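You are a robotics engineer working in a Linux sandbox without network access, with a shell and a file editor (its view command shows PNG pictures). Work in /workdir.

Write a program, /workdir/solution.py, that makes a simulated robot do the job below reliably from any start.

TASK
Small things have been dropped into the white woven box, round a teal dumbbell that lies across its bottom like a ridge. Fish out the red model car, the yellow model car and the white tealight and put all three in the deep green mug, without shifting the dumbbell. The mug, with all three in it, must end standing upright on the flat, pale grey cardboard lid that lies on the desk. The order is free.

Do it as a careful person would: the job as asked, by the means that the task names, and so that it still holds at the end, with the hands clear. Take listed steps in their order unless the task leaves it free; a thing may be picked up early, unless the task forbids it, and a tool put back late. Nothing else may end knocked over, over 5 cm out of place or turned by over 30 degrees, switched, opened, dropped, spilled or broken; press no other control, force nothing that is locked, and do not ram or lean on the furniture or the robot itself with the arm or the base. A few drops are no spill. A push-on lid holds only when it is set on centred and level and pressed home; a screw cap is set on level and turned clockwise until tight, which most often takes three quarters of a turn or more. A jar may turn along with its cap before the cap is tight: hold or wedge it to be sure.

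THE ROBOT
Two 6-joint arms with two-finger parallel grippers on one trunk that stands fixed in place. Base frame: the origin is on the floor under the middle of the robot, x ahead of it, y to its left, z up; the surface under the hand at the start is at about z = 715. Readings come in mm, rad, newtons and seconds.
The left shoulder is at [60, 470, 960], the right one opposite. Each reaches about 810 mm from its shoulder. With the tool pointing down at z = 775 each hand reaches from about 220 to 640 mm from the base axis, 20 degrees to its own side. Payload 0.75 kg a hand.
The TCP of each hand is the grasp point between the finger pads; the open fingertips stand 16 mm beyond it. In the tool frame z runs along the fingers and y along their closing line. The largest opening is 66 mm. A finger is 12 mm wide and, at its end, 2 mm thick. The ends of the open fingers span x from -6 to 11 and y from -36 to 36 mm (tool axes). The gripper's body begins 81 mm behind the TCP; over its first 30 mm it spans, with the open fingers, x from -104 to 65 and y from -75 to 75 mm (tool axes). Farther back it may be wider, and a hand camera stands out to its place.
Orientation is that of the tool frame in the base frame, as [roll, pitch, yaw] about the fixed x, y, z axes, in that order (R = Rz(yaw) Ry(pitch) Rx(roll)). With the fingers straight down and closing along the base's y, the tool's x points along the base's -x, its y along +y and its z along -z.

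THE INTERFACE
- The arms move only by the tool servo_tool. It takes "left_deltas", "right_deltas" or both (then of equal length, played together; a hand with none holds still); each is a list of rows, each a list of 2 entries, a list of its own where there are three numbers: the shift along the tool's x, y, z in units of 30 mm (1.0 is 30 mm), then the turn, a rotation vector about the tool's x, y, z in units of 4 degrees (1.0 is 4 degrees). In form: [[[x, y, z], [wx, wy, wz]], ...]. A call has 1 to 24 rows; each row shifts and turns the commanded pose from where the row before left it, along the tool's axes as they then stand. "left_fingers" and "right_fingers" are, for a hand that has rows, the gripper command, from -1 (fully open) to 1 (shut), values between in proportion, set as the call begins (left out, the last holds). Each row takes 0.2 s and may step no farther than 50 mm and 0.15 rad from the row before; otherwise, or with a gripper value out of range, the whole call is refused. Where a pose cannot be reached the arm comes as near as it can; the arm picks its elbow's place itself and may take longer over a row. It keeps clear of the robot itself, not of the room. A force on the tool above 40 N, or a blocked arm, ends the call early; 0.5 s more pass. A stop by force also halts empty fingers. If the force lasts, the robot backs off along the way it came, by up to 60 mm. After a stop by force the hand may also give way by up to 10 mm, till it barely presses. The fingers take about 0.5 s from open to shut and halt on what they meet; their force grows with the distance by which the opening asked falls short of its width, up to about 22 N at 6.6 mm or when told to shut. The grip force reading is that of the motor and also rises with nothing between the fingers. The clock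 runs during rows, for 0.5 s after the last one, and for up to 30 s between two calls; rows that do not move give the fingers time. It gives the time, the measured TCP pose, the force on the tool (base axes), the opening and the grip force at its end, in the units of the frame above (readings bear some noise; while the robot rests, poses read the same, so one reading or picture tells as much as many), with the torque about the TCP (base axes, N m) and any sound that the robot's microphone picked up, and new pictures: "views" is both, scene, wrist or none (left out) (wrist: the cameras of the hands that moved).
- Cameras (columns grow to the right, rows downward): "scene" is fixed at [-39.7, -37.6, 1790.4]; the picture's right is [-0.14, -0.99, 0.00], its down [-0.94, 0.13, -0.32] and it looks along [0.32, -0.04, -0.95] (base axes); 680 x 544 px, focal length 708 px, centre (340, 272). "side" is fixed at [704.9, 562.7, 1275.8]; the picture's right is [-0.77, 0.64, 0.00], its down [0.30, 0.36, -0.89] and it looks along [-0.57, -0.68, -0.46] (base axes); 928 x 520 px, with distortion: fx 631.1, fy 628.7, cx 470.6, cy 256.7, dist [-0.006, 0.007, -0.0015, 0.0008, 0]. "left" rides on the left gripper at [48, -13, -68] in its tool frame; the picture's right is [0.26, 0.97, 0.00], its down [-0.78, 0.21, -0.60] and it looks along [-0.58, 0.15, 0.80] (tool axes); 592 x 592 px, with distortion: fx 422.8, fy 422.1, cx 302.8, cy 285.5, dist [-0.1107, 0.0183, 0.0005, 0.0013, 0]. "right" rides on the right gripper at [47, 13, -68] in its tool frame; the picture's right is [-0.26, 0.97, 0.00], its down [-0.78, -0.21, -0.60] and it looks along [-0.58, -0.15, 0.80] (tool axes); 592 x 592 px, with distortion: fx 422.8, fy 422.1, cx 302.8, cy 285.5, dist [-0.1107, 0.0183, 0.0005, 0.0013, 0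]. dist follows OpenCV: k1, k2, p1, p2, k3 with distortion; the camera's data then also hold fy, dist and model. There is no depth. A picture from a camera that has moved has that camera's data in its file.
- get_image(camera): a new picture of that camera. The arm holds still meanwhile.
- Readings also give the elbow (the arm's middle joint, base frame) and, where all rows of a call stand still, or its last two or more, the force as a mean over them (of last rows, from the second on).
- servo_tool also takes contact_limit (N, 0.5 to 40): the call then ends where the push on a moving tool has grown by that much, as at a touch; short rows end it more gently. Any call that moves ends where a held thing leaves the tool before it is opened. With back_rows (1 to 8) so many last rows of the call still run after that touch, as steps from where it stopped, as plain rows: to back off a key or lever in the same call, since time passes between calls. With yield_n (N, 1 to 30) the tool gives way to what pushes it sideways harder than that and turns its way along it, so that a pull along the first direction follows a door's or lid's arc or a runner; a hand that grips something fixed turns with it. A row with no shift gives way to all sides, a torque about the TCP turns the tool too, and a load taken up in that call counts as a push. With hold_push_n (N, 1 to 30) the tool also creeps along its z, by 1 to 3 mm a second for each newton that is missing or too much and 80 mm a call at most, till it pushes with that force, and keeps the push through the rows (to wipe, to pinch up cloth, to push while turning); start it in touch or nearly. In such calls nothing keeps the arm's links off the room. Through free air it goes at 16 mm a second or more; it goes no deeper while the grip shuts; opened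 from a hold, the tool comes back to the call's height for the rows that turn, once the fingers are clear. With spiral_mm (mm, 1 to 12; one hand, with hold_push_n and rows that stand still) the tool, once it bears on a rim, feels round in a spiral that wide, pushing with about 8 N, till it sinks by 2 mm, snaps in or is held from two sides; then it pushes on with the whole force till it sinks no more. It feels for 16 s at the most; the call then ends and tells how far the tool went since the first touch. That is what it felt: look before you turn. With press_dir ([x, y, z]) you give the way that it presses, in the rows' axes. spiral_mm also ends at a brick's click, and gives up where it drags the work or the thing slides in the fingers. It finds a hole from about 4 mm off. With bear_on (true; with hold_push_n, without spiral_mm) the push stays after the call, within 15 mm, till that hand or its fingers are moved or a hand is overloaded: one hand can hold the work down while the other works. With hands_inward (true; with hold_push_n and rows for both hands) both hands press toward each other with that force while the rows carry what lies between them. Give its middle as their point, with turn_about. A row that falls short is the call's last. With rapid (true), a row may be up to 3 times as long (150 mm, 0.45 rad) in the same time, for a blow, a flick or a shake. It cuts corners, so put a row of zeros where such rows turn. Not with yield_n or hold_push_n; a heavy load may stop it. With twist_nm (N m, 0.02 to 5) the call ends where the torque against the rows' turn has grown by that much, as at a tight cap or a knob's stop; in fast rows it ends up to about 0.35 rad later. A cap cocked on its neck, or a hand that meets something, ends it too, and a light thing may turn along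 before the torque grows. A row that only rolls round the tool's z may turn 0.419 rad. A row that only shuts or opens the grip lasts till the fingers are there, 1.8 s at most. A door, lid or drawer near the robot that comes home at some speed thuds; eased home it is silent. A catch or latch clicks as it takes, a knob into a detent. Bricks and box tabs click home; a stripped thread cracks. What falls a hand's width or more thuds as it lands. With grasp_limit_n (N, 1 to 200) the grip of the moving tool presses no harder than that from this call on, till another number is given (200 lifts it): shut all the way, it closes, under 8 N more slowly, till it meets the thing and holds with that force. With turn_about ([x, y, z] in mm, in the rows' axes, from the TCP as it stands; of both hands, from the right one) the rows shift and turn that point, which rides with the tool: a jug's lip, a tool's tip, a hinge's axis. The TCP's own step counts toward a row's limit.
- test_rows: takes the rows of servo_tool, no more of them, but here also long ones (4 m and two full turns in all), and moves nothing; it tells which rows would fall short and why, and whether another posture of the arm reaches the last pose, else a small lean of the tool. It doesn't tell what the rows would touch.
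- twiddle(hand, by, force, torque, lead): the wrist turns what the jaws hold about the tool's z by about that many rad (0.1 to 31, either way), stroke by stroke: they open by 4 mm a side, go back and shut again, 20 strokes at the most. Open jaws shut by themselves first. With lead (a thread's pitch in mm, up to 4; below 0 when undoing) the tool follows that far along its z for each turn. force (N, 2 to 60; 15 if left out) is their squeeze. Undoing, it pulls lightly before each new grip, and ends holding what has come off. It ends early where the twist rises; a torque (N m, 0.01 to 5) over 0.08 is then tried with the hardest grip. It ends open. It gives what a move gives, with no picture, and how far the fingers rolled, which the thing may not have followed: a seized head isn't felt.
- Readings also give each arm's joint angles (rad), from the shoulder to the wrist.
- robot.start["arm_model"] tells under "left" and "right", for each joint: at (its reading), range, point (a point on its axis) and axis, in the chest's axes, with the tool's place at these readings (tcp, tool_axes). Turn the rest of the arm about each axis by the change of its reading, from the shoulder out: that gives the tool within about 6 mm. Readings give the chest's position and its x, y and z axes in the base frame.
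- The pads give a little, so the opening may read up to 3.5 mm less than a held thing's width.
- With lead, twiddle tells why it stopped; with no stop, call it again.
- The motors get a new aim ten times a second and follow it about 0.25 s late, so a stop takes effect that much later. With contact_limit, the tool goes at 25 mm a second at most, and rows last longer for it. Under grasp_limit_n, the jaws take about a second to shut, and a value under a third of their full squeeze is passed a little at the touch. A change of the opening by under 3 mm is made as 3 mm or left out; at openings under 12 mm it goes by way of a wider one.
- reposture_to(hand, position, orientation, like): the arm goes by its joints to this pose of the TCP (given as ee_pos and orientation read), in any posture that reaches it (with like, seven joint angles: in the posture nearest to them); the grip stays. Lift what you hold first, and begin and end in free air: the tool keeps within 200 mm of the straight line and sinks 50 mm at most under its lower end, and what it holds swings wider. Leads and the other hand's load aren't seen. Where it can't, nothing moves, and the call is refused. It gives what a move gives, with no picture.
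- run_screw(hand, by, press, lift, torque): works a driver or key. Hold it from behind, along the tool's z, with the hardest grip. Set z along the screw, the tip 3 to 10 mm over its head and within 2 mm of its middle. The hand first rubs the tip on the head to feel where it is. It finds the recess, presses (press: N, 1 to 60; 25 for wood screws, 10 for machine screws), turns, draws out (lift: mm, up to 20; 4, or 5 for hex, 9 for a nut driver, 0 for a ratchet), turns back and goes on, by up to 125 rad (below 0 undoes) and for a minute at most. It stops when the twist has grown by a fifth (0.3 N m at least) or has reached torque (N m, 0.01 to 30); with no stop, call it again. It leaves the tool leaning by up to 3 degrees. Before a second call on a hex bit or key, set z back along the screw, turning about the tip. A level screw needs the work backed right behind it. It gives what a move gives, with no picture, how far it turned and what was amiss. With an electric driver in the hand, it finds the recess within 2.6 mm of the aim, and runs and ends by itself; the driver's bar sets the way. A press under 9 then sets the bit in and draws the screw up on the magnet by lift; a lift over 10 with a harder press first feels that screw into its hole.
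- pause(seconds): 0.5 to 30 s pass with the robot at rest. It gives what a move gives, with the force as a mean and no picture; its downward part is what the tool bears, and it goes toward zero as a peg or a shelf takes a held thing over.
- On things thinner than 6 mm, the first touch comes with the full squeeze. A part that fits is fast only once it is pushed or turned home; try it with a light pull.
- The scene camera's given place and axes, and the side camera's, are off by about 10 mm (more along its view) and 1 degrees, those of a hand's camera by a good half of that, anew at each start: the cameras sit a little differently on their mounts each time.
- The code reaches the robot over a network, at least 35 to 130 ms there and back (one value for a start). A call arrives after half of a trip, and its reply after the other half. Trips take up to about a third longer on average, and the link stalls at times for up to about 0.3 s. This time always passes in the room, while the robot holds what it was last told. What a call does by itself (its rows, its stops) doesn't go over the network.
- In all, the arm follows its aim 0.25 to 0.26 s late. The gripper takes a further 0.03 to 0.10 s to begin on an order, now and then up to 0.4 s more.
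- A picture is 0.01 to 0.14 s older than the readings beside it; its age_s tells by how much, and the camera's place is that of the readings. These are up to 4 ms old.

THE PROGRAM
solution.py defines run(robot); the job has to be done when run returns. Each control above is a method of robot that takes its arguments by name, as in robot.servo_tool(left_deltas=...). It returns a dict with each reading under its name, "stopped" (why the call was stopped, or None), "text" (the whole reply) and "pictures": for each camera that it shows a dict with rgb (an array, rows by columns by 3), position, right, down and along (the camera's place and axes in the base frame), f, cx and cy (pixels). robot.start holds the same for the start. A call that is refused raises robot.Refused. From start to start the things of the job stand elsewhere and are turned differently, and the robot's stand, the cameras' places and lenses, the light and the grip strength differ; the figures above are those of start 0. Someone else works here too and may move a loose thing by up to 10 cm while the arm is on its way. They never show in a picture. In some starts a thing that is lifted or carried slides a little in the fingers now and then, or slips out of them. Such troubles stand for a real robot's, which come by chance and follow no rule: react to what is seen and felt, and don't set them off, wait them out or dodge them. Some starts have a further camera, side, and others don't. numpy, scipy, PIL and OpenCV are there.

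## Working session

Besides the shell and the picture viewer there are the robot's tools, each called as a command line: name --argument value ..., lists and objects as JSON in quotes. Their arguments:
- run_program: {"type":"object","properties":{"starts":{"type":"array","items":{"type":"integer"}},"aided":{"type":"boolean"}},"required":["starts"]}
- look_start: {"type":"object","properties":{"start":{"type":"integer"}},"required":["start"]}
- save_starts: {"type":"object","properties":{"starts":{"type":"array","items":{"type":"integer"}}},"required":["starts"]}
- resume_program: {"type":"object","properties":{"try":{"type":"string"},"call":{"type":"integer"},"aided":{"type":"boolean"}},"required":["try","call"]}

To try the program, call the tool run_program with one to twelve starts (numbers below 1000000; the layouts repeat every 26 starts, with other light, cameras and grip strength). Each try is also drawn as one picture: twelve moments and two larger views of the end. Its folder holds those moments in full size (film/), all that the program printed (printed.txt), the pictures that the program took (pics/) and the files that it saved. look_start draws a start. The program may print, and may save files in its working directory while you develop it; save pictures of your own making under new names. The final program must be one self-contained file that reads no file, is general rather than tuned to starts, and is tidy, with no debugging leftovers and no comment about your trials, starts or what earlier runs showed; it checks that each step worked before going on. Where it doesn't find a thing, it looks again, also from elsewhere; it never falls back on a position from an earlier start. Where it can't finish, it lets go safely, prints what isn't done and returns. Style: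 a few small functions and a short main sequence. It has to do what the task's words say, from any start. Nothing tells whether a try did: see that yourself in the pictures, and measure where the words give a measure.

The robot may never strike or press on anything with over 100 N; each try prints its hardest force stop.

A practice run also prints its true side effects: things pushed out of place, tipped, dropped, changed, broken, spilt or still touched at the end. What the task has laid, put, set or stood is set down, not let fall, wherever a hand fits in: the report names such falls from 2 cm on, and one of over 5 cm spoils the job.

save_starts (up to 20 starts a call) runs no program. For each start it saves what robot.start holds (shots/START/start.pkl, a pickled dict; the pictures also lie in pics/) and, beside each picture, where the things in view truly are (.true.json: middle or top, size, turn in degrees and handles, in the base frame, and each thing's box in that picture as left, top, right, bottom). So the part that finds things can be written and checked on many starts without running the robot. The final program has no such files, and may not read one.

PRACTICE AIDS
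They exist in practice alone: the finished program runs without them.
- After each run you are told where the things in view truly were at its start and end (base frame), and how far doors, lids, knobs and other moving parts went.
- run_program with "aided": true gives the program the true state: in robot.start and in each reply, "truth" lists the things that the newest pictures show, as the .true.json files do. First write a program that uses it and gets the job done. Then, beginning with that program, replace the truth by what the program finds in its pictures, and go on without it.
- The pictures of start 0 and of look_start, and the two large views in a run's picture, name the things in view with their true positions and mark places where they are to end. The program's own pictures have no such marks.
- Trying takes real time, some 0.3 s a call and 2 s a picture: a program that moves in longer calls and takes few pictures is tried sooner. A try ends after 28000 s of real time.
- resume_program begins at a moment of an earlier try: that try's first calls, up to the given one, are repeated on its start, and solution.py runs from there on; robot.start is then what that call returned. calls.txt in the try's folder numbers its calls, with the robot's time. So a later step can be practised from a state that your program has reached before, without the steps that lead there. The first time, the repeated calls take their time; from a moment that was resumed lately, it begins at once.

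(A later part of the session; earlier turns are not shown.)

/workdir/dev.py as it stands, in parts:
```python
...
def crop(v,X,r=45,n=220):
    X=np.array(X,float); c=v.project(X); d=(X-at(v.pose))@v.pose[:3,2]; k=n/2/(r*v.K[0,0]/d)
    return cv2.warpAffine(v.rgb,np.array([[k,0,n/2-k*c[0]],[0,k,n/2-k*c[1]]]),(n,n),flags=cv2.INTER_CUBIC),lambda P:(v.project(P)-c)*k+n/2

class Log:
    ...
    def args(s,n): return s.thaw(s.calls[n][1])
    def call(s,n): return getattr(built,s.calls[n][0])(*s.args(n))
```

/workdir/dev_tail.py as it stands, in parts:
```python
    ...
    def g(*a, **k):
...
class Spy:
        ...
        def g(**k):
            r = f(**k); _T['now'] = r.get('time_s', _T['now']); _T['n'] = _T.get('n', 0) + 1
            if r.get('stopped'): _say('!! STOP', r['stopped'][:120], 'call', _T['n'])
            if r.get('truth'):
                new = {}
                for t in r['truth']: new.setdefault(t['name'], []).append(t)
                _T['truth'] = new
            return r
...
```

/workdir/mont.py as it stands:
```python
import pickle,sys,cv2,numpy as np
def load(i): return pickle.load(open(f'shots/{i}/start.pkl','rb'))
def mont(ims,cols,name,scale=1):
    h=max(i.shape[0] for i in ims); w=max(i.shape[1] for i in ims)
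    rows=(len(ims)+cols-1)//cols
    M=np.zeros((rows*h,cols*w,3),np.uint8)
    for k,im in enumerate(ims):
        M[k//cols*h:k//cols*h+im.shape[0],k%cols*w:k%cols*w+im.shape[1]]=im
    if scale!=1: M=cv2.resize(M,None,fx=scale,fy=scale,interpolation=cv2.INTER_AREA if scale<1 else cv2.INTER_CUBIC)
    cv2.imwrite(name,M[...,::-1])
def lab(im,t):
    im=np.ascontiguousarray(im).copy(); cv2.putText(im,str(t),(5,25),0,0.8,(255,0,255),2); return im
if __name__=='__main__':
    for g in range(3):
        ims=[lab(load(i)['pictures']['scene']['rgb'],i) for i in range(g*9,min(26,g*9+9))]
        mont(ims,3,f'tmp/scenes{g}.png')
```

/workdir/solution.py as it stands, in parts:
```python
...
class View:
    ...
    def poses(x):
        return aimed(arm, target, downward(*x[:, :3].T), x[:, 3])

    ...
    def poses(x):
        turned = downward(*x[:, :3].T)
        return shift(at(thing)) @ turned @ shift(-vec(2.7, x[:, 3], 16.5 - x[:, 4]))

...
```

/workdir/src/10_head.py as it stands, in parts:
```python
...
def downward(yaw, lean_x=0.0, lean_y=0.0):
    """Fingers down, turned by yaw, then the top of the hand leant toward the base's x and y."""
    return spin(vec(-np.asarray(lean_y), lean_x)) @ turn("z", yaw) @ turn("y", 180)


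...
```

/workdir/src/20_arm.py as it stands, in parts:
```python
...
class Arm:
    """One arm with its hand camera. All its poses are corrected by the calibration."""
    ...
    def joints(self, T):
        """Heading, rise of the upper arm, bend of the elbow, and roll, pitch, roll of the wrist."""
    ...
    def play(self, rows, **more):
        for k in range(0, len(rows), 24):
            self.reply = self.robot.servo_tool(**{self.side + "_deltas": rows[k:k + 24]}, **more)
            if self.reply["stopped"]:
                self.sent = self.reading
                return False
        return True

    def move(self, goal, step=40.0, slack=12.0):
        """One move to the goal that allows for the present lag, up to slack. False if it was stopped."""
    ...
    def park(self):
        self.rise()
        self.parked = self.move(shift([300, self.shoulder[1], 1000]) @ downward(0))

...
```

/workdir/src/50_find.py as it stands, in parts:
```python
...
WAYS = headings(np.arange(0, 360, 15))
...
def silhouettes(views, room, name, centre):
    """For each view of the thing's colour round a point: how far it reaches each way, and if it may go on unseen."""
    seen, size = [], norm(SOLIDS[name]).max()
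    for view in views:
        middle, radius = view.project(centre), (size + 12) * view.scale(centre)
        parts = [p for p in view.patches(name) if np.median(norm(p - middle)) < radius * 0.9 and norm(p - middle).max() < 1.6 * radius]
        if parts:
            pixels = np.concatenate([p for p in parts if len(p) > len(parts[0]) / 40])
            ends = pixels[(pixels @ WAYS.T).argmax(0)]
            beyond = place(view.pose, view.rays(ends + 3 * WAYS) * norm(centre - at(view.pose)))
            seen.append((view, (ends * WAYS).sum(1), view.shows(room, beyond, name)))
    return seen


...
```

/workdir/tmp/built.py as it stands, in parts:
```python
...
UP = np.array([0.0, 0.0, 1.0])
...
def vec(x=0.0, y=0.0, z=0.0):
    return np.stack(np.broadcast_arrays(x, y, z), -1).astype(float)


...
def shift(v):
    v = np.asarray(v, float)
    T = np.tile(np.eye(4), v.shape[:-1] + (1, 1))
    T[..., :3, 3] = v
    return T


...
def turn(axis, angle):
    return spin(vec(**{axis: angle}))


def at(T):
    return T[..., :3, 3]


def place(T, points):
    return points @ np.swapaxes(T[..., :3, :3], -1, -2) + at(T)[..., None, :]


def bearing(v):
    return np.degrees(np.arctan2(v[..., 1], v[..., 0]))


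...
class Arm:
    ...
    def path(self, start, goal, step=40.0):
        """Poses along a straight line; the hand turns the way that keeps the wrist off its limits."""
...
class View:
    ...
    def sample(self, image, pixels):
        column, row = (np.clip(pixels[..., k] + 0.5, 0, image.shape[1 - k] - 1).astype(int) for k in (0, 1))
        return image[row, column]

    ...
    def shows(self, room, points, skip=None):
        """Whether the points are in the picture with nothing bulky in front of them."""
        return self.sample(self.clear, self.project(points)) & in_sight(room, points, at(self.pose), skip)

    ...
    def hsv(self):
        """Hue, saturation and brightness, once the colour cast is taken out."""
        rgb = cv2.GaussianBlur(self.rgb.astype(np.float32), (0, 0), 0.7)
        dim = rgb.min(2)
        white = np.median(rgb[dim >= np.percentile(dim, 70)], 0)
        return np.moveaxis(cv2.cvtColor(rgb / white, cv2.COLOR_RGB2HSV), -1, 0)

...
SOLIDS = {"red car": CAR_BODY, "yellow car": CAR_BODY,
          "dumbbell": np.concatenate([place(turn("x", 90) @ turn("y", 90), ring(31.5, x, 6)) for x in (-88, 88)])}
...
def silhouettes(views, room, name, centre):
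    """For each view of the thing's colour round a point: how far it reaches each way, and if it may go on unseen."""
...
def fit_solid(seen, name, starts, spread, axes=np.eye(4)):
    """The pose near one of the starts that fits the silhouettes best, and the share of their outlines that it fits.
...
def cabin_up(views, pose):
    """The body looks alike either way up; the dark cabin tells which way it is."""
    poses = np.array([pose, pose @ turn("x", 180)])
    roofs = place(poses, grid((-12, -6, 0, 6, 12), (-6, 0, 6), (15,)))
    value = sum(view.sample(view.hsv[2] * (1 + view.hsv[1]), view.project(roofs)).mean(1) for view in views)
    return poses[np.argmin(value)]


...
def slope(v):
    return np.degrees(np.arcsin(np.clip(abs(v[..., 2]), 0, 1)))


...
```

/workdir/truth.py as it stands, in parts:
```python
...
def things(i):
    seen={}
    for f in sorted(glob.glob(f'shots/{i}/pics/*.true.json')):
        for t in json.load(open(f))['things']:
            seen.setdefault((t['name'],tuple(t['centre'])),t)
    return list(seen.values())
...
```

View /workdir/tmp/a.png

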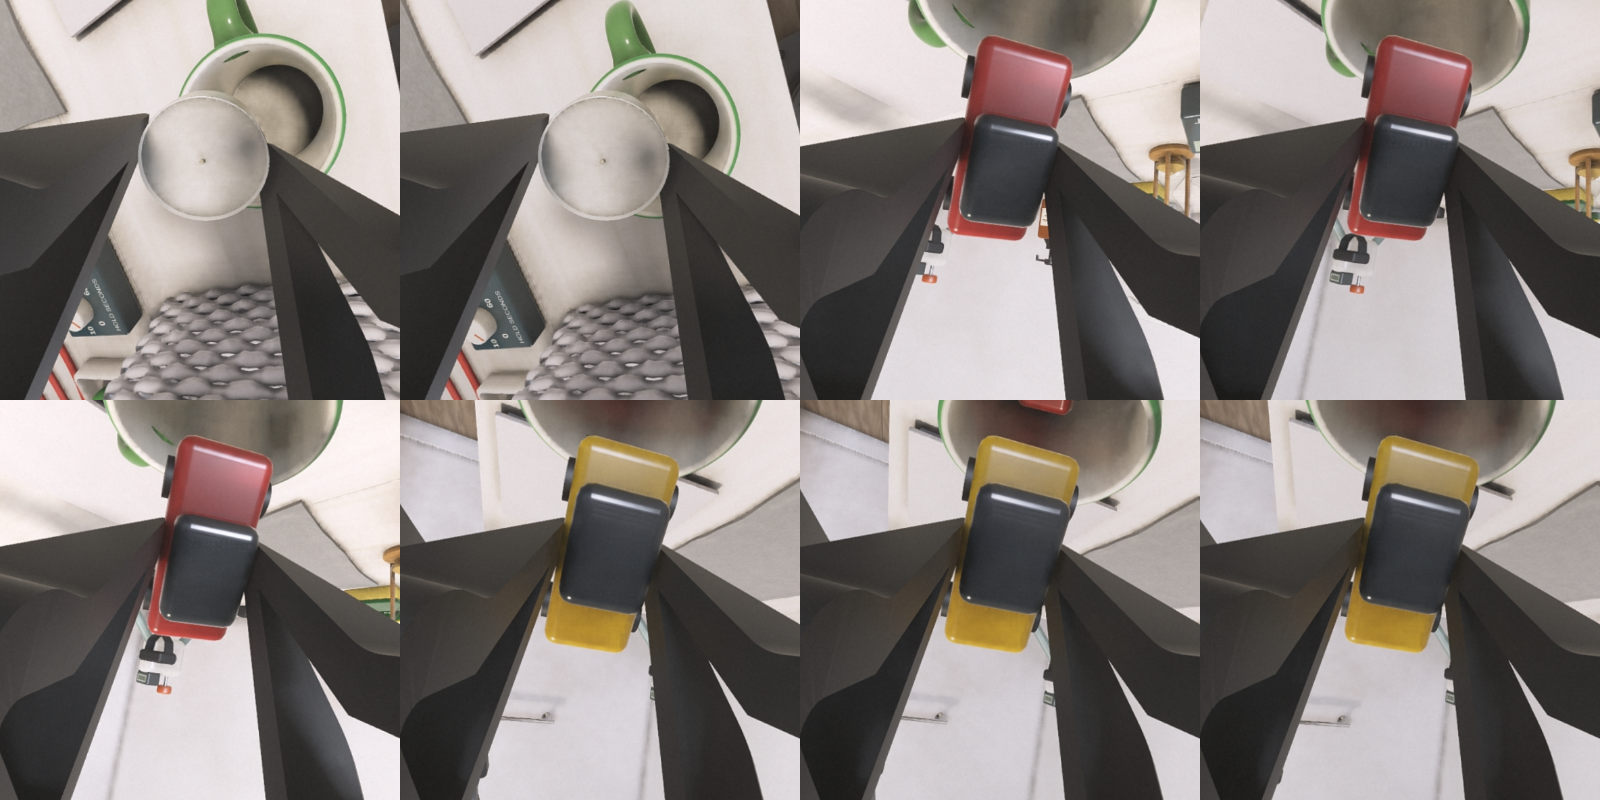

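```bash
cd /workdir
grep -v "reach\|fit_solid\|find_outline\|in_hand" runs/009_start15/trace.txt | cut -c1-210 | sed -n 12,200p
```

```text
   84  > fetch (L R)  tealight
   84    plan_grasp#6 L  tealight -> (<[413.3 174.5 744.1] y109 l-11,7> 56.03 10.84) 0s 
   84   > pick L  tealight <[413.3 174.5 744.1] y109 l-11,7> 56.03
  112      grip 56 -> 55.9 at [413.8 177.1 917.7] lag [ 0.4 -1.7 -2.8]
  117     recheck#7 v23  tealight -> None 0s TRUE [408. 142. 731.] y-89 t0
  117   < pick -> None 0s TRUE [408. 142. 731.] y-89 t0
  122     grip 66 -> 66.1 at [412.5 174.4 911.7] lag [ 1.7 -1.5 10.5]
  122   > locate (L R)  tealight None
  125     find_tealight#8 (v24 v25)  tealight [419.1 170.8 729.8] 170 -> <[406.4 142.6 730. ] y0 t0 sx0> 0s TRUE [408. 142. 731.] y-89 t0
  125   < locate -> None 1s TRUE [408. 142. 731.] y-89 t0
  125    plan_grasp#9 L  tealight -> (<[404.4 150.  739.7] y105 l-7,25> 50.55 7.13) 1s 
  125   > pick L  tealight <[404.4 150.  739.7] y105 l-7,25> 50.55
  131      grip 51 -> 50.9 at [400.6 150.8 918.1] lag [ 2.  -0.5 -3.2]
  137     recheck#10 v26  tealight -> <[407.2 143.5 731.6] y0 t0 sx0> 0s TRUE [408. 142. 731.] y-89 t0
  144      grip 0 -> 36.5 at [405.7 148.8 737.2] lag [-1.4  0.5 -4.5]
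  149   < pick -> <[2.5 0.  7.4] y103 l-26,-0> 0s TRUE [408. 149. 901.] y-88 t0
  149   > drop_in (L R) L  tealight <[2.5 0.  7.4] y103 l-26,-0>
  149     plan_release#12 L  tealight <[2.5 0.  7.4] y103 l-26,-0> 44.50 -> (<[300.7  -4.9 819.6] y85 l1,15> 3.95) 0s 
  156     recheck#14 v28  mug -> <[300.7  -7.6 808.8] y28 t0 sx0> 0s TRUE [300.1  -9.6 810. ] y27 t0
  165      grip 44 -> 44.5 at [300.   -3.9 816.9] lag [-2.3  1.3 -6.3]
  167   < drop_in -> True 0s TRUE [304.  -5. 730.] y-114 t0
  169     grip 66 -> 66.1 at [301.   -2.9 911.4] lag [-0.1 -5.  14.1]
  173     find_tealight#16 (v29 v30)  tealight [300.7  -7.6 808.8] 24 -> <[304.1  -3.7 730.2] y0 t0 sx0> 0s TRUE [304.  -5. 730.] y-114 t0
  173    lies_in_mug#15 (v29 v30)  tealight -> True 0s TRUE [304.  -5. 730.] y-114 t0
  173  < fetch -> None 3s TRUE [304.  -5. 730.] y-114 t0
  173  > fetch (L R)  red car
  173    plan_grasp#17 L  red car -> (<[340.9 175.3 743.6] y90 l10,15> 42.62 6.50) 1s 
  173   > pick L  red car <[340.9 175.3 743.6] y90 l10,15> 42.62
  178      grip 43 -> 42.9 at [339.1 174.5 915.9] lag [-0.2  1.3  4.2]
  183     recheck#18 v31  red car -> <[339.8 170.6 732.8] y-90 l1,0> 0s TRUE [380. 330. 738.] y-90 t0 ; [340. 170. 738.] y-90 t0
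  192      grip 0 -> 27.0 at [344.5 174.3 747.8] lag [-0.1  0.9 -4.3]
  196   < pick -> <[-0.5  0.  16. ] y176 t18 sx16> 0s TRUE [380. 330. 738.] y-90 t0 ; [337. 174. 895.] y-91 t1
  196   > drop_in (L R) L  red car <[-0.5  0.  16. ] y176 t18 sx16>
  196     plan_release#20 L  red car <[ 0.1 -0.5 14.5] y-3 l-15,-8> 37 -> (<[295.2 -11.2 828.7] y39 l-34,-29> 2.43) 0s 
  203     recheck#22 v33  mug -> <[301.1  -9.3 808.8] y28 t0 sx0> 0s TRUE [300.1  -9.6 810. ] y27 t0
  208     plan_release#24 L  red car <[-0.7 -0.7 15.1] y-3 l-13,-8> 37 -> (<[294.8 -13.2 828.5] y38 l-34,-30> 2.15) 0s 
  213     recheck#26 v35  mug -> <[301.3  -9.4 809.5] y28 t0 sx0> 0s TRUE [300.1  -9.6 810. ] y27 t0
  218     plan_release#28 L  red car <[-0.7 -0.8 14.8] y-3 l-13,-8> 37 -> (<[295.1 -13.7 829.5] y39 l-34,-29> 2.18) 0s 
  224     recheck#30 v37  mug -> <[298.9 -11.3 810.6] y28 t0 sx0> 0s TRUE [300.1  -9.6 810. ] y27 t0
  228     plan_release#32 L  red car <[-0.6 -0.9 14.6] y-3 l-13,-8> 37 -> (<[292.9 -15.3 830.7] y37 l-35,-29> 2.29) 0s 
  234     recheck#34 v39  mug -> <[298.6 -11.7 811.1] y28 t0 sx0> 0s TRUE [300.1  -9.6 810. ] y27 t0
  239     plan_release#36 L  red car <[-0.5 -1.  14.7] y-3 l-12,-8> 37 -> (<[292.  -14.9 831.1] y37 l-35,-29> 2.33) 0s 
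  246     recheck#38 v41  mug -> <[298.3 -11.8 810.9] y28 t0 sx0> 0s TRUE [300.1  -9.6 810. ] y27 t0
  254      grip 37 -> 37.2 at [291.6 -14.8 830.5] lag [-3.   2.  -4.4]
  256   < drop_in -> True 3s TRUE [380. 330. 738.] y-90 t0 ; [301. -13. 752.] y-136 t29
  258     grip 66 -> 66.1 at [291.6 -16.2 909.5] lag [-0.8 -1.  16.3]
  264    lies_in_mug#39 (v42 v43)  red car -> True 0s TRUE [380. 330. 738.] y-90 t0 ; [301. -13. 752.] y-136 t29
  264  < fetch -> None 4s TRUE [380. 330. 738.] y-90 t0 ; [301. -13. 752.] y-136 t29
  264  > fetch (L R)  yellow car
  264    plan_grasp#40 L  yellow car -> (<[378.6 324.9 740.2] y-90 l0,-16> 55.08 1.48) 0s 
  264   > pick L  yellow car <[378.6 324.9 740.2] y-90 l0,-16> 55.08
  270      grip 55 -> 55.1 at [378.  325.3 916.5] lag [-0.4  0.7  4.4]
  278     recheck#41 v44  yellow car -> <[379.2 330.5 732.1] y90 t2 sx2> 0s TRUE [380. 330. 738.] y-90 t0 ; [301. -13. 752.] y-136 t29
  287      grip 0 -> 27.0 at [379.5 324.3 737.9] lag [ 0.9  1.1 -3.5]
  291   < pick -> <[4.3 0.  7.3] y-180 l-18,1> 0s TRUE [380. 332. 906.] y-91 t1 ; [301. -13. 752.] y-136 t29
  291   > drop_in (L R) L  yellow car <[4.3 0.  7.3] y-180 l-18,1>
  291     plan_release#43 L  yellow car <[ 5.2 -0.4  5.9] y0 t15 sx15> 37 -> (<[296.6 -13.1 828.7] y-146 l39,20> 2.71) 0s 
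  300     recheck#45 v46  mug -> <[307.7  -0.1 811.7] y28 t0 sx0> 0s TRUE [300.1  -9.6 810. ] y27 t0
  300     plan_release#47 L  yellow car <[ 5.2 -0.6  5.4] y-0 t15 sx15> 37 -> (<[304.6  -1.6 829.3] y-153 l39,15> 2.18) 0s 
  307     plan_release#49 L  yellow car <[ 5.3 -0.6  5.2] y-0 t15 sx15> 37 -> (<[303.8  -1.9 828.3] y-157 l39,14> 2.34) 0s 
  311     recheck#51 v49  mug -> <[301.   -6.4 810.3] y28 t0 sx0> 0s TRUE [300.1  -9.6 810. ] y27 t0
  321      grip 37 -> 36.9 at [295.8  -6.5 826.6] lag [-0.4 -0.9 -1.7]
  323   < drop_in -> True 1s TRUE [293. -11. 796.] y-138 t57 ; [300. -10. 751.] y-129 t16
  325     grip 66 -> 65.7 at [296.3  -7.2 908.1] lag [ 0.8 -1.7 17.7]
  330    lies_in_mug#52 (v50 v51)  yellow car -> True 0s TRUE [293. -11. 796.] y-138 t57 ; [300. -10. 751.] y-129 t16
  330  < fetch -> None 3s TRUE [293. -11. 796.] y-138 t57 ; [300. -10. 751.] y-129 t16
  330  > stand_on_lid (L R) 
  332     grip 66 -> 66.1 at [ 302.6 -466.7  994.6] lag [-0.6  0.7  1.4]
  332   > locate (L R)  lid
  341     find_lid#53 (v52 v53)  lid [ 310. -450.  730.] 170 -> <[ 329.9 -297.3  728.6] y37 t0 sx0> 1s TRUE [ 333. -296.  721.] y-143 t0
  347     find_lid#54 (v54 v55)  lid [ 329.9 -297.3  728.6] 30 -> <[ 333.2 -293.9  726.3] y37 t0 sx0> 0s TRUE [ 333. -296.  721.] y-143 t0
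  347   < locate -> None 2s TRUE [ 333. -296.  721.] y-143 t0
  347   > locate (L R)  mug
  355     find_mug#55 (v56 v57)  mug [301.   -6.4 810.3] 170 -> <[301.1  -8.9 811.7] y28 t0 sx0> 0s TRUE [300.1  -9.6 810. ] y27 t0
  355   < locate -> None 1s TRUE [300.1  -9.6 810. ] y27 t0
  355   > carry_mug (L R)  [ 333.2 -293.9  823. ] ()
  355     plan_pinch#56 R  [ 333.2 -293.9  823. ] () -> <[273.1  14.7 801.7] y54 l0,0> 0s 
  366      grip 28 -> 28.1 at [276.3  16.7 912.6] lag [-1.7 -0.4 -8.1]
  370   < carry_mug -> None 0s TRUE [300.1  -9.6 810. ] y27 t0
  372     grip 66 -> 66.1 at [272.8  12.  851.6] lag [1.  3.  8.6]
  372   > locate (L R)  lid
  379     find_lid#57 (v58 v59)  lid [ 333.2 -293.9  726.3] 170 -> <[ 332.9 -294.6  726.1] y37 t0 sx0> 2s TRUE [ 333. -296.  721.] y-143 t0
  379   < locate -> None 2s TRUE [ 333. -296.  721.] y-143 t0
  379   > locate (L R)  mug
  388     find_mug#58 (v60 v61)  mug [301.1  -8.9 811.7] 170 -> <[299.   -8.8 810.5] y28 t0 sx0> 0s TRUE [300.1  -9.6 810. ] y27 t0
  388   < locate -> None 1s TRUE [300.1  -9.6 810. ] y27 t0
  388   > carry_mug (L R)  [ 332.9 -294.6  823. ] ()
  388     plan_pinch#59 R  [ 332.9 -294.6  823. ] () -> <[274.9  18.8 800.5] y45 l0,0> 0s 
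  395      grip 28 -> 28.1 at [278.   19.4 913.5] lag [-1.8  0.9 -8.4]
  400     recheck#60 v62  mug -> <[297.9  -6.2 809.1] y28 t0 sx0> 0s TRUE [300.1  -9.6 810. ] y27 t0
  408      grip 0 -> 3.4 at [273.4  19.  794.4] lag [0.6 0.7 5.6]
  424    > set_down R <[ 308.8 -267.1  813. ] y45 l0,0>
  432    < set_down -> None 0s TRUE [ 333.1 -294.5  823. ] y20 t1
  434      grip 28 -> 27.4 at [ 307.4 -267.9  794.2] lag [-2.  -3.6 -6.8]
  436   < carry_mug -> None 0s TRUE [ 333.1 -295.5  823. ] y20 t0
  438     grip 66 -> 65.7 at [ 308.6 -267.9  911.1] lag [2.7 2.7 6.6]
  438   > locate (L R)  lid
  443     find_lid#61 (v63 v64)  lid [ 332.9 -294.6  726.1] 170 -> <[ 332.1 -295.   726.2] y37 t0 sx0> 1s TRUE [ 333. -296.  721.] y-143 t0
  443   < locate -> None 2s TRUE [ 333. -296.  721.] y-143 t0
  443   > locate (L R)  mug
  448     find_mug#62 (v65 v66)  mug [ 334.9 -291.6  817. ] 170 -> <[ 333.1 -294.4  821.7] y20 t0 sx0> 0s TRUE [ 333.1 -295.5  823. ] y20 t0
  448   < locate -> None 1s TRUE [ 333.1 -295.5  823. ] y20 t0
  448  < stand_on_lid -> None 9s 
```

```bash
cd /workdir && cat truth.py && cat tmp/t6.py | head -40 && python - <<'EOF'
from truth import things
import numpy as np
for s in range(26):
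    T=things(s); g=lambda n:[t for t in T if t['name']==n]
    try:
        b=g('woven box')[0]; m=g('mug')[0]; l=g('box lid')[0]
        c=np.array(m['centre'][:2])-19*np.array([np.cos(np.radians(m['yaw'])),np.sin(np.radians(m['yaw']))])
        print(s,'box',b['centre'][:2],b['yaw'],'mug',c.round(),m['yaw'],'dL %.0f dR %.0f'%(np.hypot(*(c-(60,470))),np.hypot(*(c-(60,-470)))),'rel',(c-b['centre'][:2]).round(),'lid',l['centre'][:2],l['yaw'])
    except Exception as e: print(s,e)
EOF
```

```text
import json,glob,pickle
def things(i):
    seen={}
    for f in sorted(glob.glob(f'shots/{i}/pics/*.true.json')):
        for t in json.load(open(f))['things']:
            seen.setdefault((t['name'],tuple(t['centre'])),t)
    return list(seen.values())
if __name__=='__main__':
  for i in range(26):
    T=things(i); s=pickle.load(open(f'shots/{i}/start.pkl','rb'))
    o=f'{i}: '
    for n in ['woven box','dumbbell','model car','tealight','mug','box lid']:
        for t in T:
            if t['name']==n: o+=f"{n[:5]} {[int(x) for x in t['centre']]} y{int(t['yaw'])} "+(f"s{[int(x) for x in t['size']]} " if n in('mug','box lid') else '')+(f"t{t['tilt']}" if t['tilt'] else '')+'|'
    print(o)
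import sys; sys.path.insert(0,'.')
from dev import *
def tpose(t,dz=0): return shift(np.array(t['centre'])+[0,0,dz])@turn('z',t['yaw'])
def truth_room(s):
    r={'stand':np.eye(4),'box':shift(np.r_[true(s,'woven box')[0]['centre'][:2],715]),'dumbbell':tpose(true(s,'dumbbell')[0] if true(s,'dumbbell')[0]['centre'][2]>750 else [t for t in true(s,'dumbbell') if t['centre'][2]>750][0])}
    r['mug']=tpose(true(s,'mug')[0],48)@shift([-19,0,0]); r['lid']=tpose(true(s,'box lid')[0],.5)
    c=sorted(true(s,'model car'),key=lambda t:t['centre'][1]); r['red car']=tpose(c[0],-5); r['yellow car']=tpose(c[1],-5); r['tealight']=tpose(true(s,'tealight')[0],.5)
    return r
def err(T,T0,sym=180):
    d=inv(T0)@T; return np.r_[at(T)-at(T0),(bearing(d[:3,0])+sym/2)%sym-sym/2]
if __name__=='__main__':
  ims=[]
  for s in S8:
    arms,V,P=cal8(s); room=truth_room(s); o=f'{s}'; t=time.time()
    for name,side in (('dumbbell','left'),('red car','left'),('yellow car','left'),('mug','left'),('mug','right')):
        W=[v for v in V if v.tag!='scene' and v.side==side]
        seen=silhouettes(W,room,name,at(room[name])); T,q=fit_solid(seen,name,[room[name]],np.array([50,50,20,.5,.5,50]))
        o+=f' | {name[:3]} {err(T,room[name])} {len(seen)} {q:.2f}'
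        if s in(4,8) and name=='mug':
          for v,reach,free in seen[:8]:
            im,f=crop(v,at(T)-[0,0,40],90)
            for p in v.patches('mug'):
                for u in f(v.lift(p,700)).round().astype(int): cv2.circle(im,tuple(u),0,(255,0,255),-1)
            for p in f(place(T,SOLIDS[name])): cv2.circle(im,tuple(p.round().astype(int)),1,(0,0,255),-1)
            ims.append(im)
    print(o,'%.0fs'%(time.time()-t))
  mont(ims,8,'tmp/m.png')
0 box [330.0, 150.0] -90.0 mug [ 274. -133.] -110.0 dL 640 dR 399 rel [ -56. -283.] lid [302.0, -384.0] -11.0
1 box [330.0, 150.0] -90.0 mug [ 310. -118.] 122.0 dL 639 dR 432 rel [ -20. -268.] lid [274.0, -300.0] 174.0
2 box [380.0, 150.0] -90.0 mug [371. -88.] 150.0 dL 639 dR 492 rel [  -9. -238.] lid [385.0, -249.0] 88.0
3 box [380.0, 150.0] -90.0 mug [ 388. -101.] 173.0 dL 659 dR 493 rel [   8. -251.] lid [374.0, -371.0] 103.0
4 box [380.0, 150.0] -90.0 mug [ 320. -143.] -91.0 dL 666 dR 418 rel [ -60. -293.] lid [364.0, -353.0] 94.0
5 box [430.0, 200.0] -90.0 mug [368. -15.] -62.0 dL 575 dR 549 rel [ -62. -215.] lid [412.0, -284.0] 154.0
6 box [380.0, 100.0] -90.0 mug [ 289. -116.] -68.0 dL 629 dR 421 rel [ -91. -216.] lid [347.0, -413.0] 90.0
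7 box [380.0, 100.0] -90.0 mug [ 381. -158.] 39.0 dL 705 dR 448 rel [   1. -258.] lid [358.0, -377.0] -145.0
8 box [430.0, 150.0] -90.0 mug [ 344. -114.] -76.0 dL 649 dR 456 rel [ -86. -264.] lid [413.0, -311.0] 85.0
9 box [380.0, 200.0] -90.0 mug [402. -35.] -65.0 dL 610 dR 553 rel [  22. -235.] lid [369.0, -302.0] -27.0
10 box [380.0, 150.0] -90.0 mug [ 305. -161.] -86.0 dL 677 dR 394 rel [ -75. -311.] lid [335.0, -391.0] -75.0
11 box [380.0, 100.0] -90.0 mug [ 336. -125.] -120.0 dL 655 dR 442 rel [ -44. -225.] lid [354.0, -328.0] 90.0
12 box [330.0, 150.0] -90.0 mug [ 339. -111.] 12.0 dL 645 dR 455 rel [   9. -261.] lid [315.0, -416.0] 118.0
13 box [380.0, 150.0] -90.0 mug [309. -85.] -94.0 dL 608 dR 459 rel [ -71. -235.] lid [362.0, -370.0] -102.0
14 box [380.0, 200.0] -90.0 mug [337. -14.] -175.0 dL 558 dR 533 rel [ -43. -214.] lid [331.0, -236.0] -5.0
15 box [380.0, 250.0] -90.0 mug [300. -10.] 27.0 dL 536 dR 519 rel [ -80. -260.] lid [333.0, -296.0] -143.0
16 box [430.0, 200.0] -90.0 mug [351. -47.] 22.0 dL 594 dR 514 rel [ -79. -247.] lid [411.0, -359.0] 32.0
17 box [330.0, 100.0] -90.0 mug [ 312. -155.] 0.0 dL 674 dR 403 rel [ -18. -255.] lid [317.0, -377.0] 141.0
18 box [380.0, 150.0] -90.0 mug [316. -92.] -146.0 dL 618 dR 456 rel [ -64. -242.] lid [349.0, -415.0] 122.0
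19 box [380.0, 150.0] -90.0 mug [418. -76.] -155.0 dL 653 dR 533 rel [  38. -226.] lid [330.0, -285.0] 2.0
20 box [430.0, 150.0] -90.0 mug [449. -71.] -13.0 dL 666 dR 558 rel [  19. -221.] lid [423.0, -358.0] 91.0
21 box [380.0, 150.0] -90.0 mug [ 436. -105.] -160.0 dL 687 dR 524 rel [  56. -255.] lid [335.0, -367.0] 72.0
22 box [380.0, 200.0] -90.0 mug [318. -62.] -24.0 dL 591 dR 482 rel [ -62. -262.] lid [334.0, -308.0] -51.0
23 box [380.0, 100.0] -90.0 mug [ 301. -148.] 94.0 dL 663 dR 402 rel [ -79. -248.] lid [335.0, -352.0] -21.0
24 box [330.0, 150.0] -90.0 mug [304. -61.] 6.0 dL 584 dR 476 rel [ -26. -211.] lid [323.0, -398.0] 90.0
25 box [380.0, 100.0] -90.0 mug [ 369. -135.] -106.0 dL 679 dR 456 rel [ -11. -235.] lid [373.0, -405.0] -15.0
```

```bash
cd /workdir && cat tmp/t10.py; python - <<'EOF'
import pickle,numpy as np
s=pickle.load(open('shots/0/start.pkl','rb'))
print(s['arm_model']['left'])
print([k for k in s])
EOF
```

```text
import sys; sys.path.insert(0,'.'); sys.path.insert(0,'tmp')
from t6 import *
from mont import load
def desc(P):
    z=P[:3,2]; return 'yaw %4.0f lean %4.0f %4.0f z %.0f'%(bearing(-P[:3,0]),*np.degrees(np.arctan2(-z[:2],-z[2])),P[2,3])
if __name__=='__main__':
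  for s in map(int,sys.argv[1:]):
    rb=types.SimpleNamespace(start=load(s)); L,R=Arm(rb,'left'),Arm(rb,'right'); room=truth_room(s)
    print(s,'mug dist %.0f'%norm((at(room['mug'])-L.shoulder)[:2]))
    for name in LOOSE:
        t=time.time(); P,w,c=plan_grasp(L,room,name); held=inv(P)@room.pop(name); t1=time.time()
        Q,c2=plan_release(L,room,name,held,45 if name=='tealight' else 37); T=Q@held
        print('  ',name[:3],desc(P),'w %.0f c %.1f'%(w,c),at(held),'%.1fs'%(t1-t),'|',desc(Q),'c %.1f'%c2,at(T)-at(room['mug']),'tilt %.0f'%(90-slope(T[:3,2])),'%.1fs'%(time.time()-t1))
    P=plan_pinch(R,room,at(room['lid'])+[0,0,95],[]); print('   pinch',desc(P),at(inv(room['mug'])@P))
{'at': [0.91298, 0.32847, 0.0, 1.25192, 0.00035, 1.57394, 0.91036], 'range': [[-3.05433, 3.05433], [-1.81514, 1.22173], [0.0, 0.0], [0.03491, 3.10669], [-3.05433, 3.05433], [-1.8326, 2.19911], [-3.05433, 3.05433]], 'point': [[60.0, 470.0, -48.0], [60.0, 470.0, 0.0], [60.0, 470.0, 0.0], [153.6, 348.8, 264.7], [275.9, 190.5, 262.8], [337.0, 111.4, 261.8], [336.2, 112.5, 157.1]], 'axis': [[0.0, 0.0, -1.0], [0.7913, 0.6114, 0.0], [0.0, 0.0, 0.0], [0.7913, 0.6114, 0.0], [-0.6114, 0.7913, 0.0097], [0.7913, 0.6114, -0.0004], [0.0082, -0.01, 0.9999]], 'slides': [False, False, False, False, False, False, False], 'tcp': [335.5, 113.4, 62.1], 'tool_axes': [[-1.0, 0.0018, 0.0074], [0.0019, 0.9999, 0.0099], [-0.0074, 0.01, -0.9999]]}
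['stopped', 'text', 'time_s', 'left_ee_pos', 'left_orientation', 'left_wrist_force', 'left_torque', 'left_gripper_width', 'left_grasp_force', 'left_joint angles', 'left_elbow', 'right_ee_pos', 'right_orientation', 'right_wrist_force', 'right_torque', 'right_gripper_width', 'right_grasp_force', 'right_joint angles', 'right_elbow', 'chest position', 'chest axes', 'pictures', 'arm_model']
```

```bash
cd /workdir && cat > tmp/t12.py <<'EOF'
import sys; sys.path.insert(0,'/workdir')
from dev import *
ims=[]
for s,ns in ((4,(40,57)),(15,(39,52))):
    L=Log(9,s)
    for n in ns:
        views,room,name=L.args(n); rim=at(room['mug'])
        seen=silhouettes(views,room,name,rim-35*UP)
        starts=shift(rim-vec(z=(20,40,60)))[:,None,None]@turn('z',np.arange(0,360,30))[:,None]@turn('y',(25,55))
        t=time.time(); T,q=fit_solid(seen,name,starts.reshape(-1,4,4),(10,10,25,20,20,40)); T=cabin_up(views,T)
        print(s,n,name,at(T),'head %.0f slope %.0f'%(bearing(T[:3,0]*-np.sign(T[2,0])),slope(T[:3,0])),'q %.2f'%q,[f.sum() for _,_,f in seen],time.time()-t,[(t['centre'],t['yaw'],t['tilt']) for t in views[-1].truth['model car']])
        for v in views:
            im,f=crop(v,rim-20*UP,60,300)
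            for p in f(place(T,SOLIDS[name])): cv2.circle(im,tuple(p.round().astype(int)),2,(0,0,255),-1)
            ims.append(im)
mont(ims,4,'/workdir/tmp/a.png')
EOF
python tmp/t12.py
```

```text
4 40 red car [ 317.1 -141.4  747.2] head 115 slope 22 q 0.87 [np.int64(14), np.int64(12)] 0.09245157241821289 [([380.0, 230.0, 738.0], -90.0, 0), ([315.0, -143.0, 752.0], 113.0, 33)]
4 57 yellow car [ 319.4 -140.4  774.3] head 94 slope 23 q 0.86 [np.int64(12), np.int64(12)] 0.08568191528320312 [([319.0, -141.0, 780.0], -87.0, 26), ([316.0, -143.0, 752.0], 114.0, 30)]
15 39 red car [303.2  -7.2 739.6] head -136 slope 35 q 0.80 [np.int64(24), np.int64(12)] 0.2507927417755127 [([380.0, 330.0, 738.0], -90.0, 0), ([301.0, -13.0, 752.0], -136.0, 29)]
15 52 yellow car [277.1 -20.2 814.8] head 38 slope 58 q 0.52 [np.int64(12), np.int64(11)] 0.09860467910766602 [([293.0, -11.0, 796.0], -138.0, 57), ([300.0, -10.0, 751.0], -129.0, 16)]
```

View /workdir/tmp/a.png

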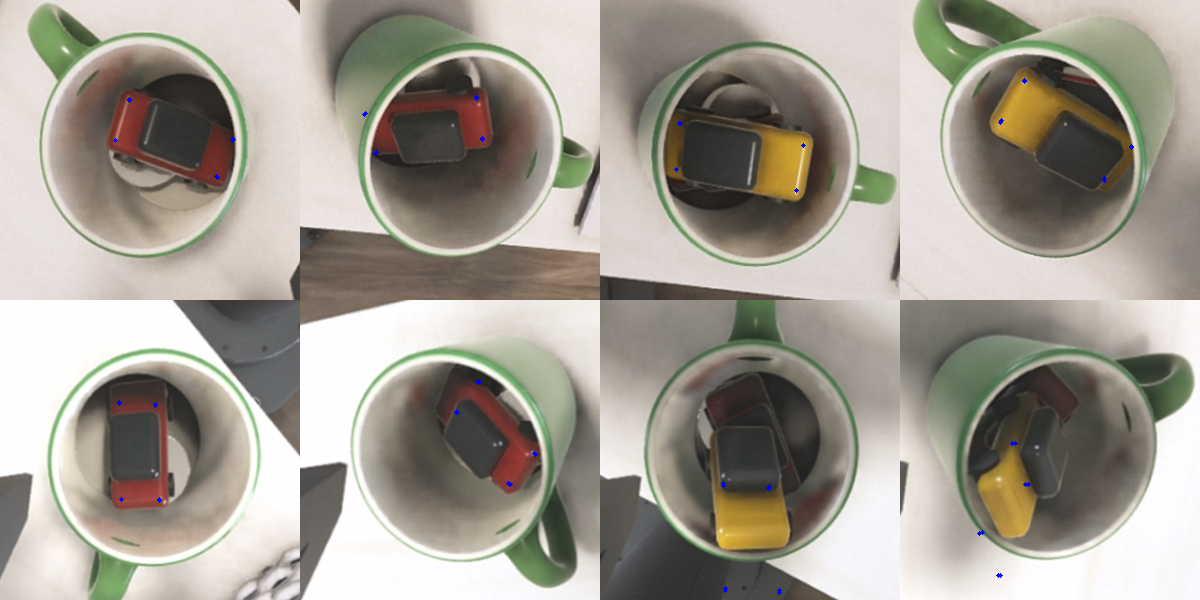

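```bash
cd /workdir && sed -i 's/(10,10,25,20,20,40)/(2.5,2.5,25,15,15,40)/' tmp/t12.py && python tmp/t12.py
```

```text
4 40 red car [ 317.6 -141.5  746.5] head 114 slope 24 q 0.87 [np.int64(14), np.int64(12)] 0.08819198608398438 [([380.0, 230.0, 738.0], -90.0, 0), ([315.0, -143.0, 752.0], 113.0, 33)]
4 57 yellow car [ 319.6 -140.6  774. ] head 94 slope 23 q 0.86 [np.int64(12), np.int64(12)] 0.09303545951843262 [([319.0, -141.0, 780.0], -87.0, 26), ([316.0, -143.0, 752.0], 114.0, 30)]
15 39 red car [302.6  -8.1 741.9] head -136 slope 35 q 0.90 [np.int64(24), np.int64(12)] 0.10903406143188477 [([380.0, 330.0, 738.0], -90.0, 0), ([301.0, -13.0, 752.0], -136.0, 29)]
15 52 yellow car [297.5  -9.6 804.5] head 28 slope 20 q 0.04 [np.int64(12), np.int64(11)] 0.10391116142272949 [([293.0, -11.0, 796.0], -138.0, 57), ([300.0, -10.0, 751.0], -129.0, 16)]
```

```bash
cd /workdir && python - <<'EOF'
import re
p='src/50_find.py'; s=open(p).read()
s=s.replace("""            seen.append((view, (ends * WAYS).sum(1), view.shows(room, beyond, name)))""","""            bright = view.sample(view.hsv[2], ends + 3 * WAYS) > 0.4
            seen.append((view, (ends * WAYS).sum(1), view.shows(room, beyond, name) & bright))""")
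open(p,'w').write(s)
EOF
python tmp/t12.py; cat > tmp/t13.py <<'EOF'
import sys; sys.path.insert(0,'/workdir'); sys.path.insert(0,'/workdir/tmp')
from t6 import *
for s in (4,15):
    L=Log(9,s)
    for n,(f,a) in enumerate(L.calls):
        if f in('find_car',) or f=='recheck' and 'car' in a[2]:
            r=L.call(n); print(s,n,f,None if r is None else (at(r),round(float(bearing(r[:3,0]))),round(float(r[2,2]),2)))
EOF
python tmp/t13.py
```

```text
4 40 red car [ 317.9 -141.5  746.6] head 113 slope 24 q 0.60 [np.int64(6), np.int64(0)] 0.08005785942077637 [([380.0, 230.0, 738.0], -90.0, 0), ([315.0, -143.0, 752.0], 113.0, 33)]
4 57 yellow car [ 319.9 -140.7  776.3] head 93 slope 18 q 0.00 [np.int64(0), np.int64(0)] 0.07348394393920898 [([319.0, -141.0, 780.0], -87.0, 26), ([316.0, -143.0, 752.0], 114.0, 30)]
15 39 red car [300.   -9.8 747.1] head -138 slope 17 q 0.79 [np.int64(10), np.int64(5)] 0.09036111831665039 [([380.0, 330.0, 738.0], -90.0, 0), ([301.0, -13.0, 752.0], -136.0, 29)]
15 52 yellow car [297.2  -8.1 806.1] head 34 slope 16 q 0.00 [np.int64(0), np.int64(0)] 0.10116767883300781 [([293.0, -11.0, 796.0], -138.0, 57), ([300.0, -10.0, 751.0], -129.0, 16)]
4 3 find_car (array([340.8,  72. , 733.2]), 90, -1.0)
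4 4 find_car (array([379.9, 232.2, 732.8]), 90, 1.0)
4 25 recheck (array([340.8,  72.2, 733.4]), 90, -1.0)
4 42 recheck (array([379.8, 232.9, 733.2]), 90, 1.0)
15 3 find_car (array([339.5, 169.6, 732.8]), 90, -1.0)
15 4 find_car (array([378.5, 330. , 732.2]), 91, 1.0)
15 18 recheck (array([339.8, 170.6, 732.8]), 90, -1.0)
15 41 recheck (array([379.3, 330.5, 732.1]), 90, 1.0)
```

```bash
cd /workdir && awk '$1>=196 && $1<=256' runs/009_start15/trace.txt | grep "reach\|STOP" | cut -c1-170;  awk '$1>=355 && $1<=436' runs/009_start15/trace.txt | grep "reach\|STOP" | cut -c1-170
```

```text
  196      reach <[342.8 176.5 910. ] y90 l10,15> True err [-3.6  0.4 -5.6] lag [ 2.8 -1.3 12.4] n 1 w 27.0
  203      reach <[295.2 -11.2 870.7] y39 l-34,-29> True err [ 1.2 -0.2  0.2] lag [-3.8  1.7 -6. ] n 2 w 27.0
  208      reach <[295.7 -12.9 844.7] y39 l-34,-29> False err [ 0.1  1.7 -4.2] lag [-2.1 -3.2 11. ] n 5 w 27.0
  210      reach <[295.8 -11.2 910. ] y38 l-34,-30> True err [-0.7 -0.6 -1.6] lag [-0.1 -1.5 17.4] n 2 w 27.0
  213      reach <[294.8 -13.2 870.5] y38 l-34,-30> True err [-0.7 -1.1 -0.1] lag [-0.2  2.9 -5.7] n 2 w 27.0
  218      reach <[295.  -13.3 844.5] y38 l-34,-30> False err [-0.8  2.3 -5.5] lag [-0.7 -3.4 18.4] n 5 w 27.0
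  219      reach <[294.2 -11.  910. ] y37 l-34,-30> True err [-0.7  1.  -4.3] lag [ 0.1 -3.8 20. ] n 1 w 27.0
  224      reach <[295.1 -13.7 871.5] y39 l-34,-29> True err [ 0.5 -1.  -0.4] lag [-2.4 -0.5 -1.5] n 4 w 27.0
  228      reach <[292.7 -15.6 845.5] y39 l-34,-29> False err [-1.   1.1 -5. ] lag [-0.1 -4.6 19.1] n 5 w 27.0
  231      reach <[291.7 -14.5 910. ] y38 l-35,-30> True err [ 0.  -1.3 -1.7] lag [-0.2  0.9 17.7] n 2 w 27.0
  234      reach <[292.9 -15.3 872.7] y37 l-35,-29> True err [ 0.   0.9 -0.6] lag [-3.6 -2.2 -1.3] n 3 w 27.0
  239      reach <[292.6 -15.7 846.7] y37 l-35,-29> False err [-0.9  1.5 -4.3] lag [ 0.  -1.7 10.5] n 5 w 27.0
  241      reach <[291.7 -14.2 910. ] y36 l-35,-30> True err [ 0.   0.7 -4.6] lag [ 0.7 -3.5 20.3] n 2 w 27.0
  246      reach <[292.  -14.9 873.1] y37 l-35,-29> True err [ 1.2 -0.6  0.4] lag [-3.6 -0.7 -2.5] n 5 w 27.0
  250      reach <[291.8 -15.  847.1] y37 l-35,-29> True err [-0.4 -0.3 -1.1] lag [-2.7 -2.1  5.4] n 4 w 27.0
  252      reach <[291.8 -15.  831.1] y37 l-35,-29> True err [-0.2 -0.8  0.7] lag [-3.   2.9 -5.7] n 2 w 27.0
  256      reach <[291.6 -14.8 910. ] y37 l-35,-29> True err [-0.  -0.7 -3.8] lag [-0.7 -1.7 19.6] n 2 w 37.2
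  370      reach <[273.1  14.7 856.7] y54 l0,0> False err [-0.7 -3.1 -5.2] lag [1.3 3.5 8.7] n 5 w 28.1
  374      reach <[272.8  12.  910. ] y54 l0,1> True err [1.1 1.3 2. ] lag [-0.5  2.4 13.5] n 2 w 66.1
  400      reach <[274.9  18.8 855.5] y45 l0,0> True err [ 0.5 -0.6 -4.2] lag [-0.2  0.5  4.4] n 5 w 28.1
  402      reach <[273.8  21.4 829.1] y45 l0,0> True err [-0.9 -0.2  0.2] lag [-3.  -1.  -9.8] n 2 w 28.1
  406      reach <[273.8  21.4 799.1] y45 l0,0> True err [-1.  -2.1 -3.9] lag [1.3 0.4 4.9] n 5 w 27.7
  410      reach <[273.8  21.4 836. ] y45 l0,0> True err [ 0.1 -0.2  0.6] lag [ 3.2  7.6 26.7] n 2 w 3.4
  415      reach <[280.8 -36.3 836. ] y45 l0,0> True err [0.6 0.3 5.6] lag [1.  4.  2.6] n 5 w 3.4
  418      reach <[287.8 -94.  836. ] y45 l0,0> True err [0.  0.2 0.5] lag [ 2.5  4.1 15.1] n 2 w 3.4
  420      reach <[ 294.8 -151.7  836. ] y45 l0,0> True err [-0.5 -0.4  0.6] lag [ 2.3  3.4 11.5] n 2 w 3.4
  422      reach <[ 301.8 -209.4  836. ] y45 l0,0> True err [0.8 0.1 2.4] lag [2.4 1.4 6.5] n 2 w 3.4
  424      reach <[ 308.8 -267.1  836. ] y45 l0,0> True err [-0.2  1.2  0. ] lag [2.6 0.2 6.4] n 1 w 3.4
  426       reach <[ 308.8 -267.1  821. ] y45 l0,0> True err [ 1.  -0.1  1. ] lag [-2.3 -1.7 -6.6] n 2 w 3.4
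  436      reach <[ 307.4 -267.9  910. ] y45 l1,1> True err [ 0.8 -0.7  0. ] lag [3.  3.5 7.7] n 2 w 27.7
```

```bash
cd /workdir && python - <<'EOF'
p='src/50_find.py'; s=open(p).read()
s=s.replace("""            bright = view.sample(view.hsv[2], ends + 3 * WAYS) > 0.4
            seen.append((view, (ends * WAYS).sum(1), view.shows(room, beyond, name) & bright))""","""            seen.append((view, (ends * WAYS).sum(1), view.shows(room, beyond, name)))""")
open(p,'w').write(s)
EOF
cat src/10_head.py src/15_shapes.py src/20_arm.py src/30_view.py > solution.py; cat >> solution.py <<'EOF'

def run(robot):
    np.set_printoptions(precision=2, suppress=True, linewidth=200)
    f=open('trace.txt','w')
    L,R=Arm(robot,'left'),Arm(robot,'right'); L.other,R.other=R,L
    R.park()
    def send(goal, parts):
        a=L.sent; poses=[a]+[shift(p*(at(goal)-at(a)))@a for p in parts]; rows=[]
        for a,b in zip(poses,poses[1:]): rows.append([((at(b)-at(a))@a[:3,:3]/30).tolist(),[0,0,0]])
        L.sent=poses[-1]; L.play(rows)
    for P in (shift([330,-100,1000])@downward(-60,-20,35), shift([380,180,1000])@downward(90,0,15)):
        L.move(P); base=L.sent
        print('pose',L.joints(L.reading),file=f)
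        for tag,parts in (('3rows',[1/3,2/3,1]),('ease',[.33,.62,.8,.91,.97,1]),('slow',np.linspace(0,1,11)[1:])):
            for d in ([0,0,-30],[0,0,-30],[0,0,-30],[0,0,-4],[0,0,-4],[0,0,38],[0,0,30],[0,0,30],[30,0,0],[30,0,0],[-30,0,0],[-30,0,0],[0,30,0],[0,30,0],[0,-30,0],[0,-30,0]):
                q0=L.joints(L.reading); send(shift(d)@L.sent,parts)
                print(tag,d,'lag',L.lag,'lagq',L.joints(L.sent)-L.joints(L.reading),'dq',L.joints(L.reading)-q0,file=f)
EOF
```

```text
(no output)
```

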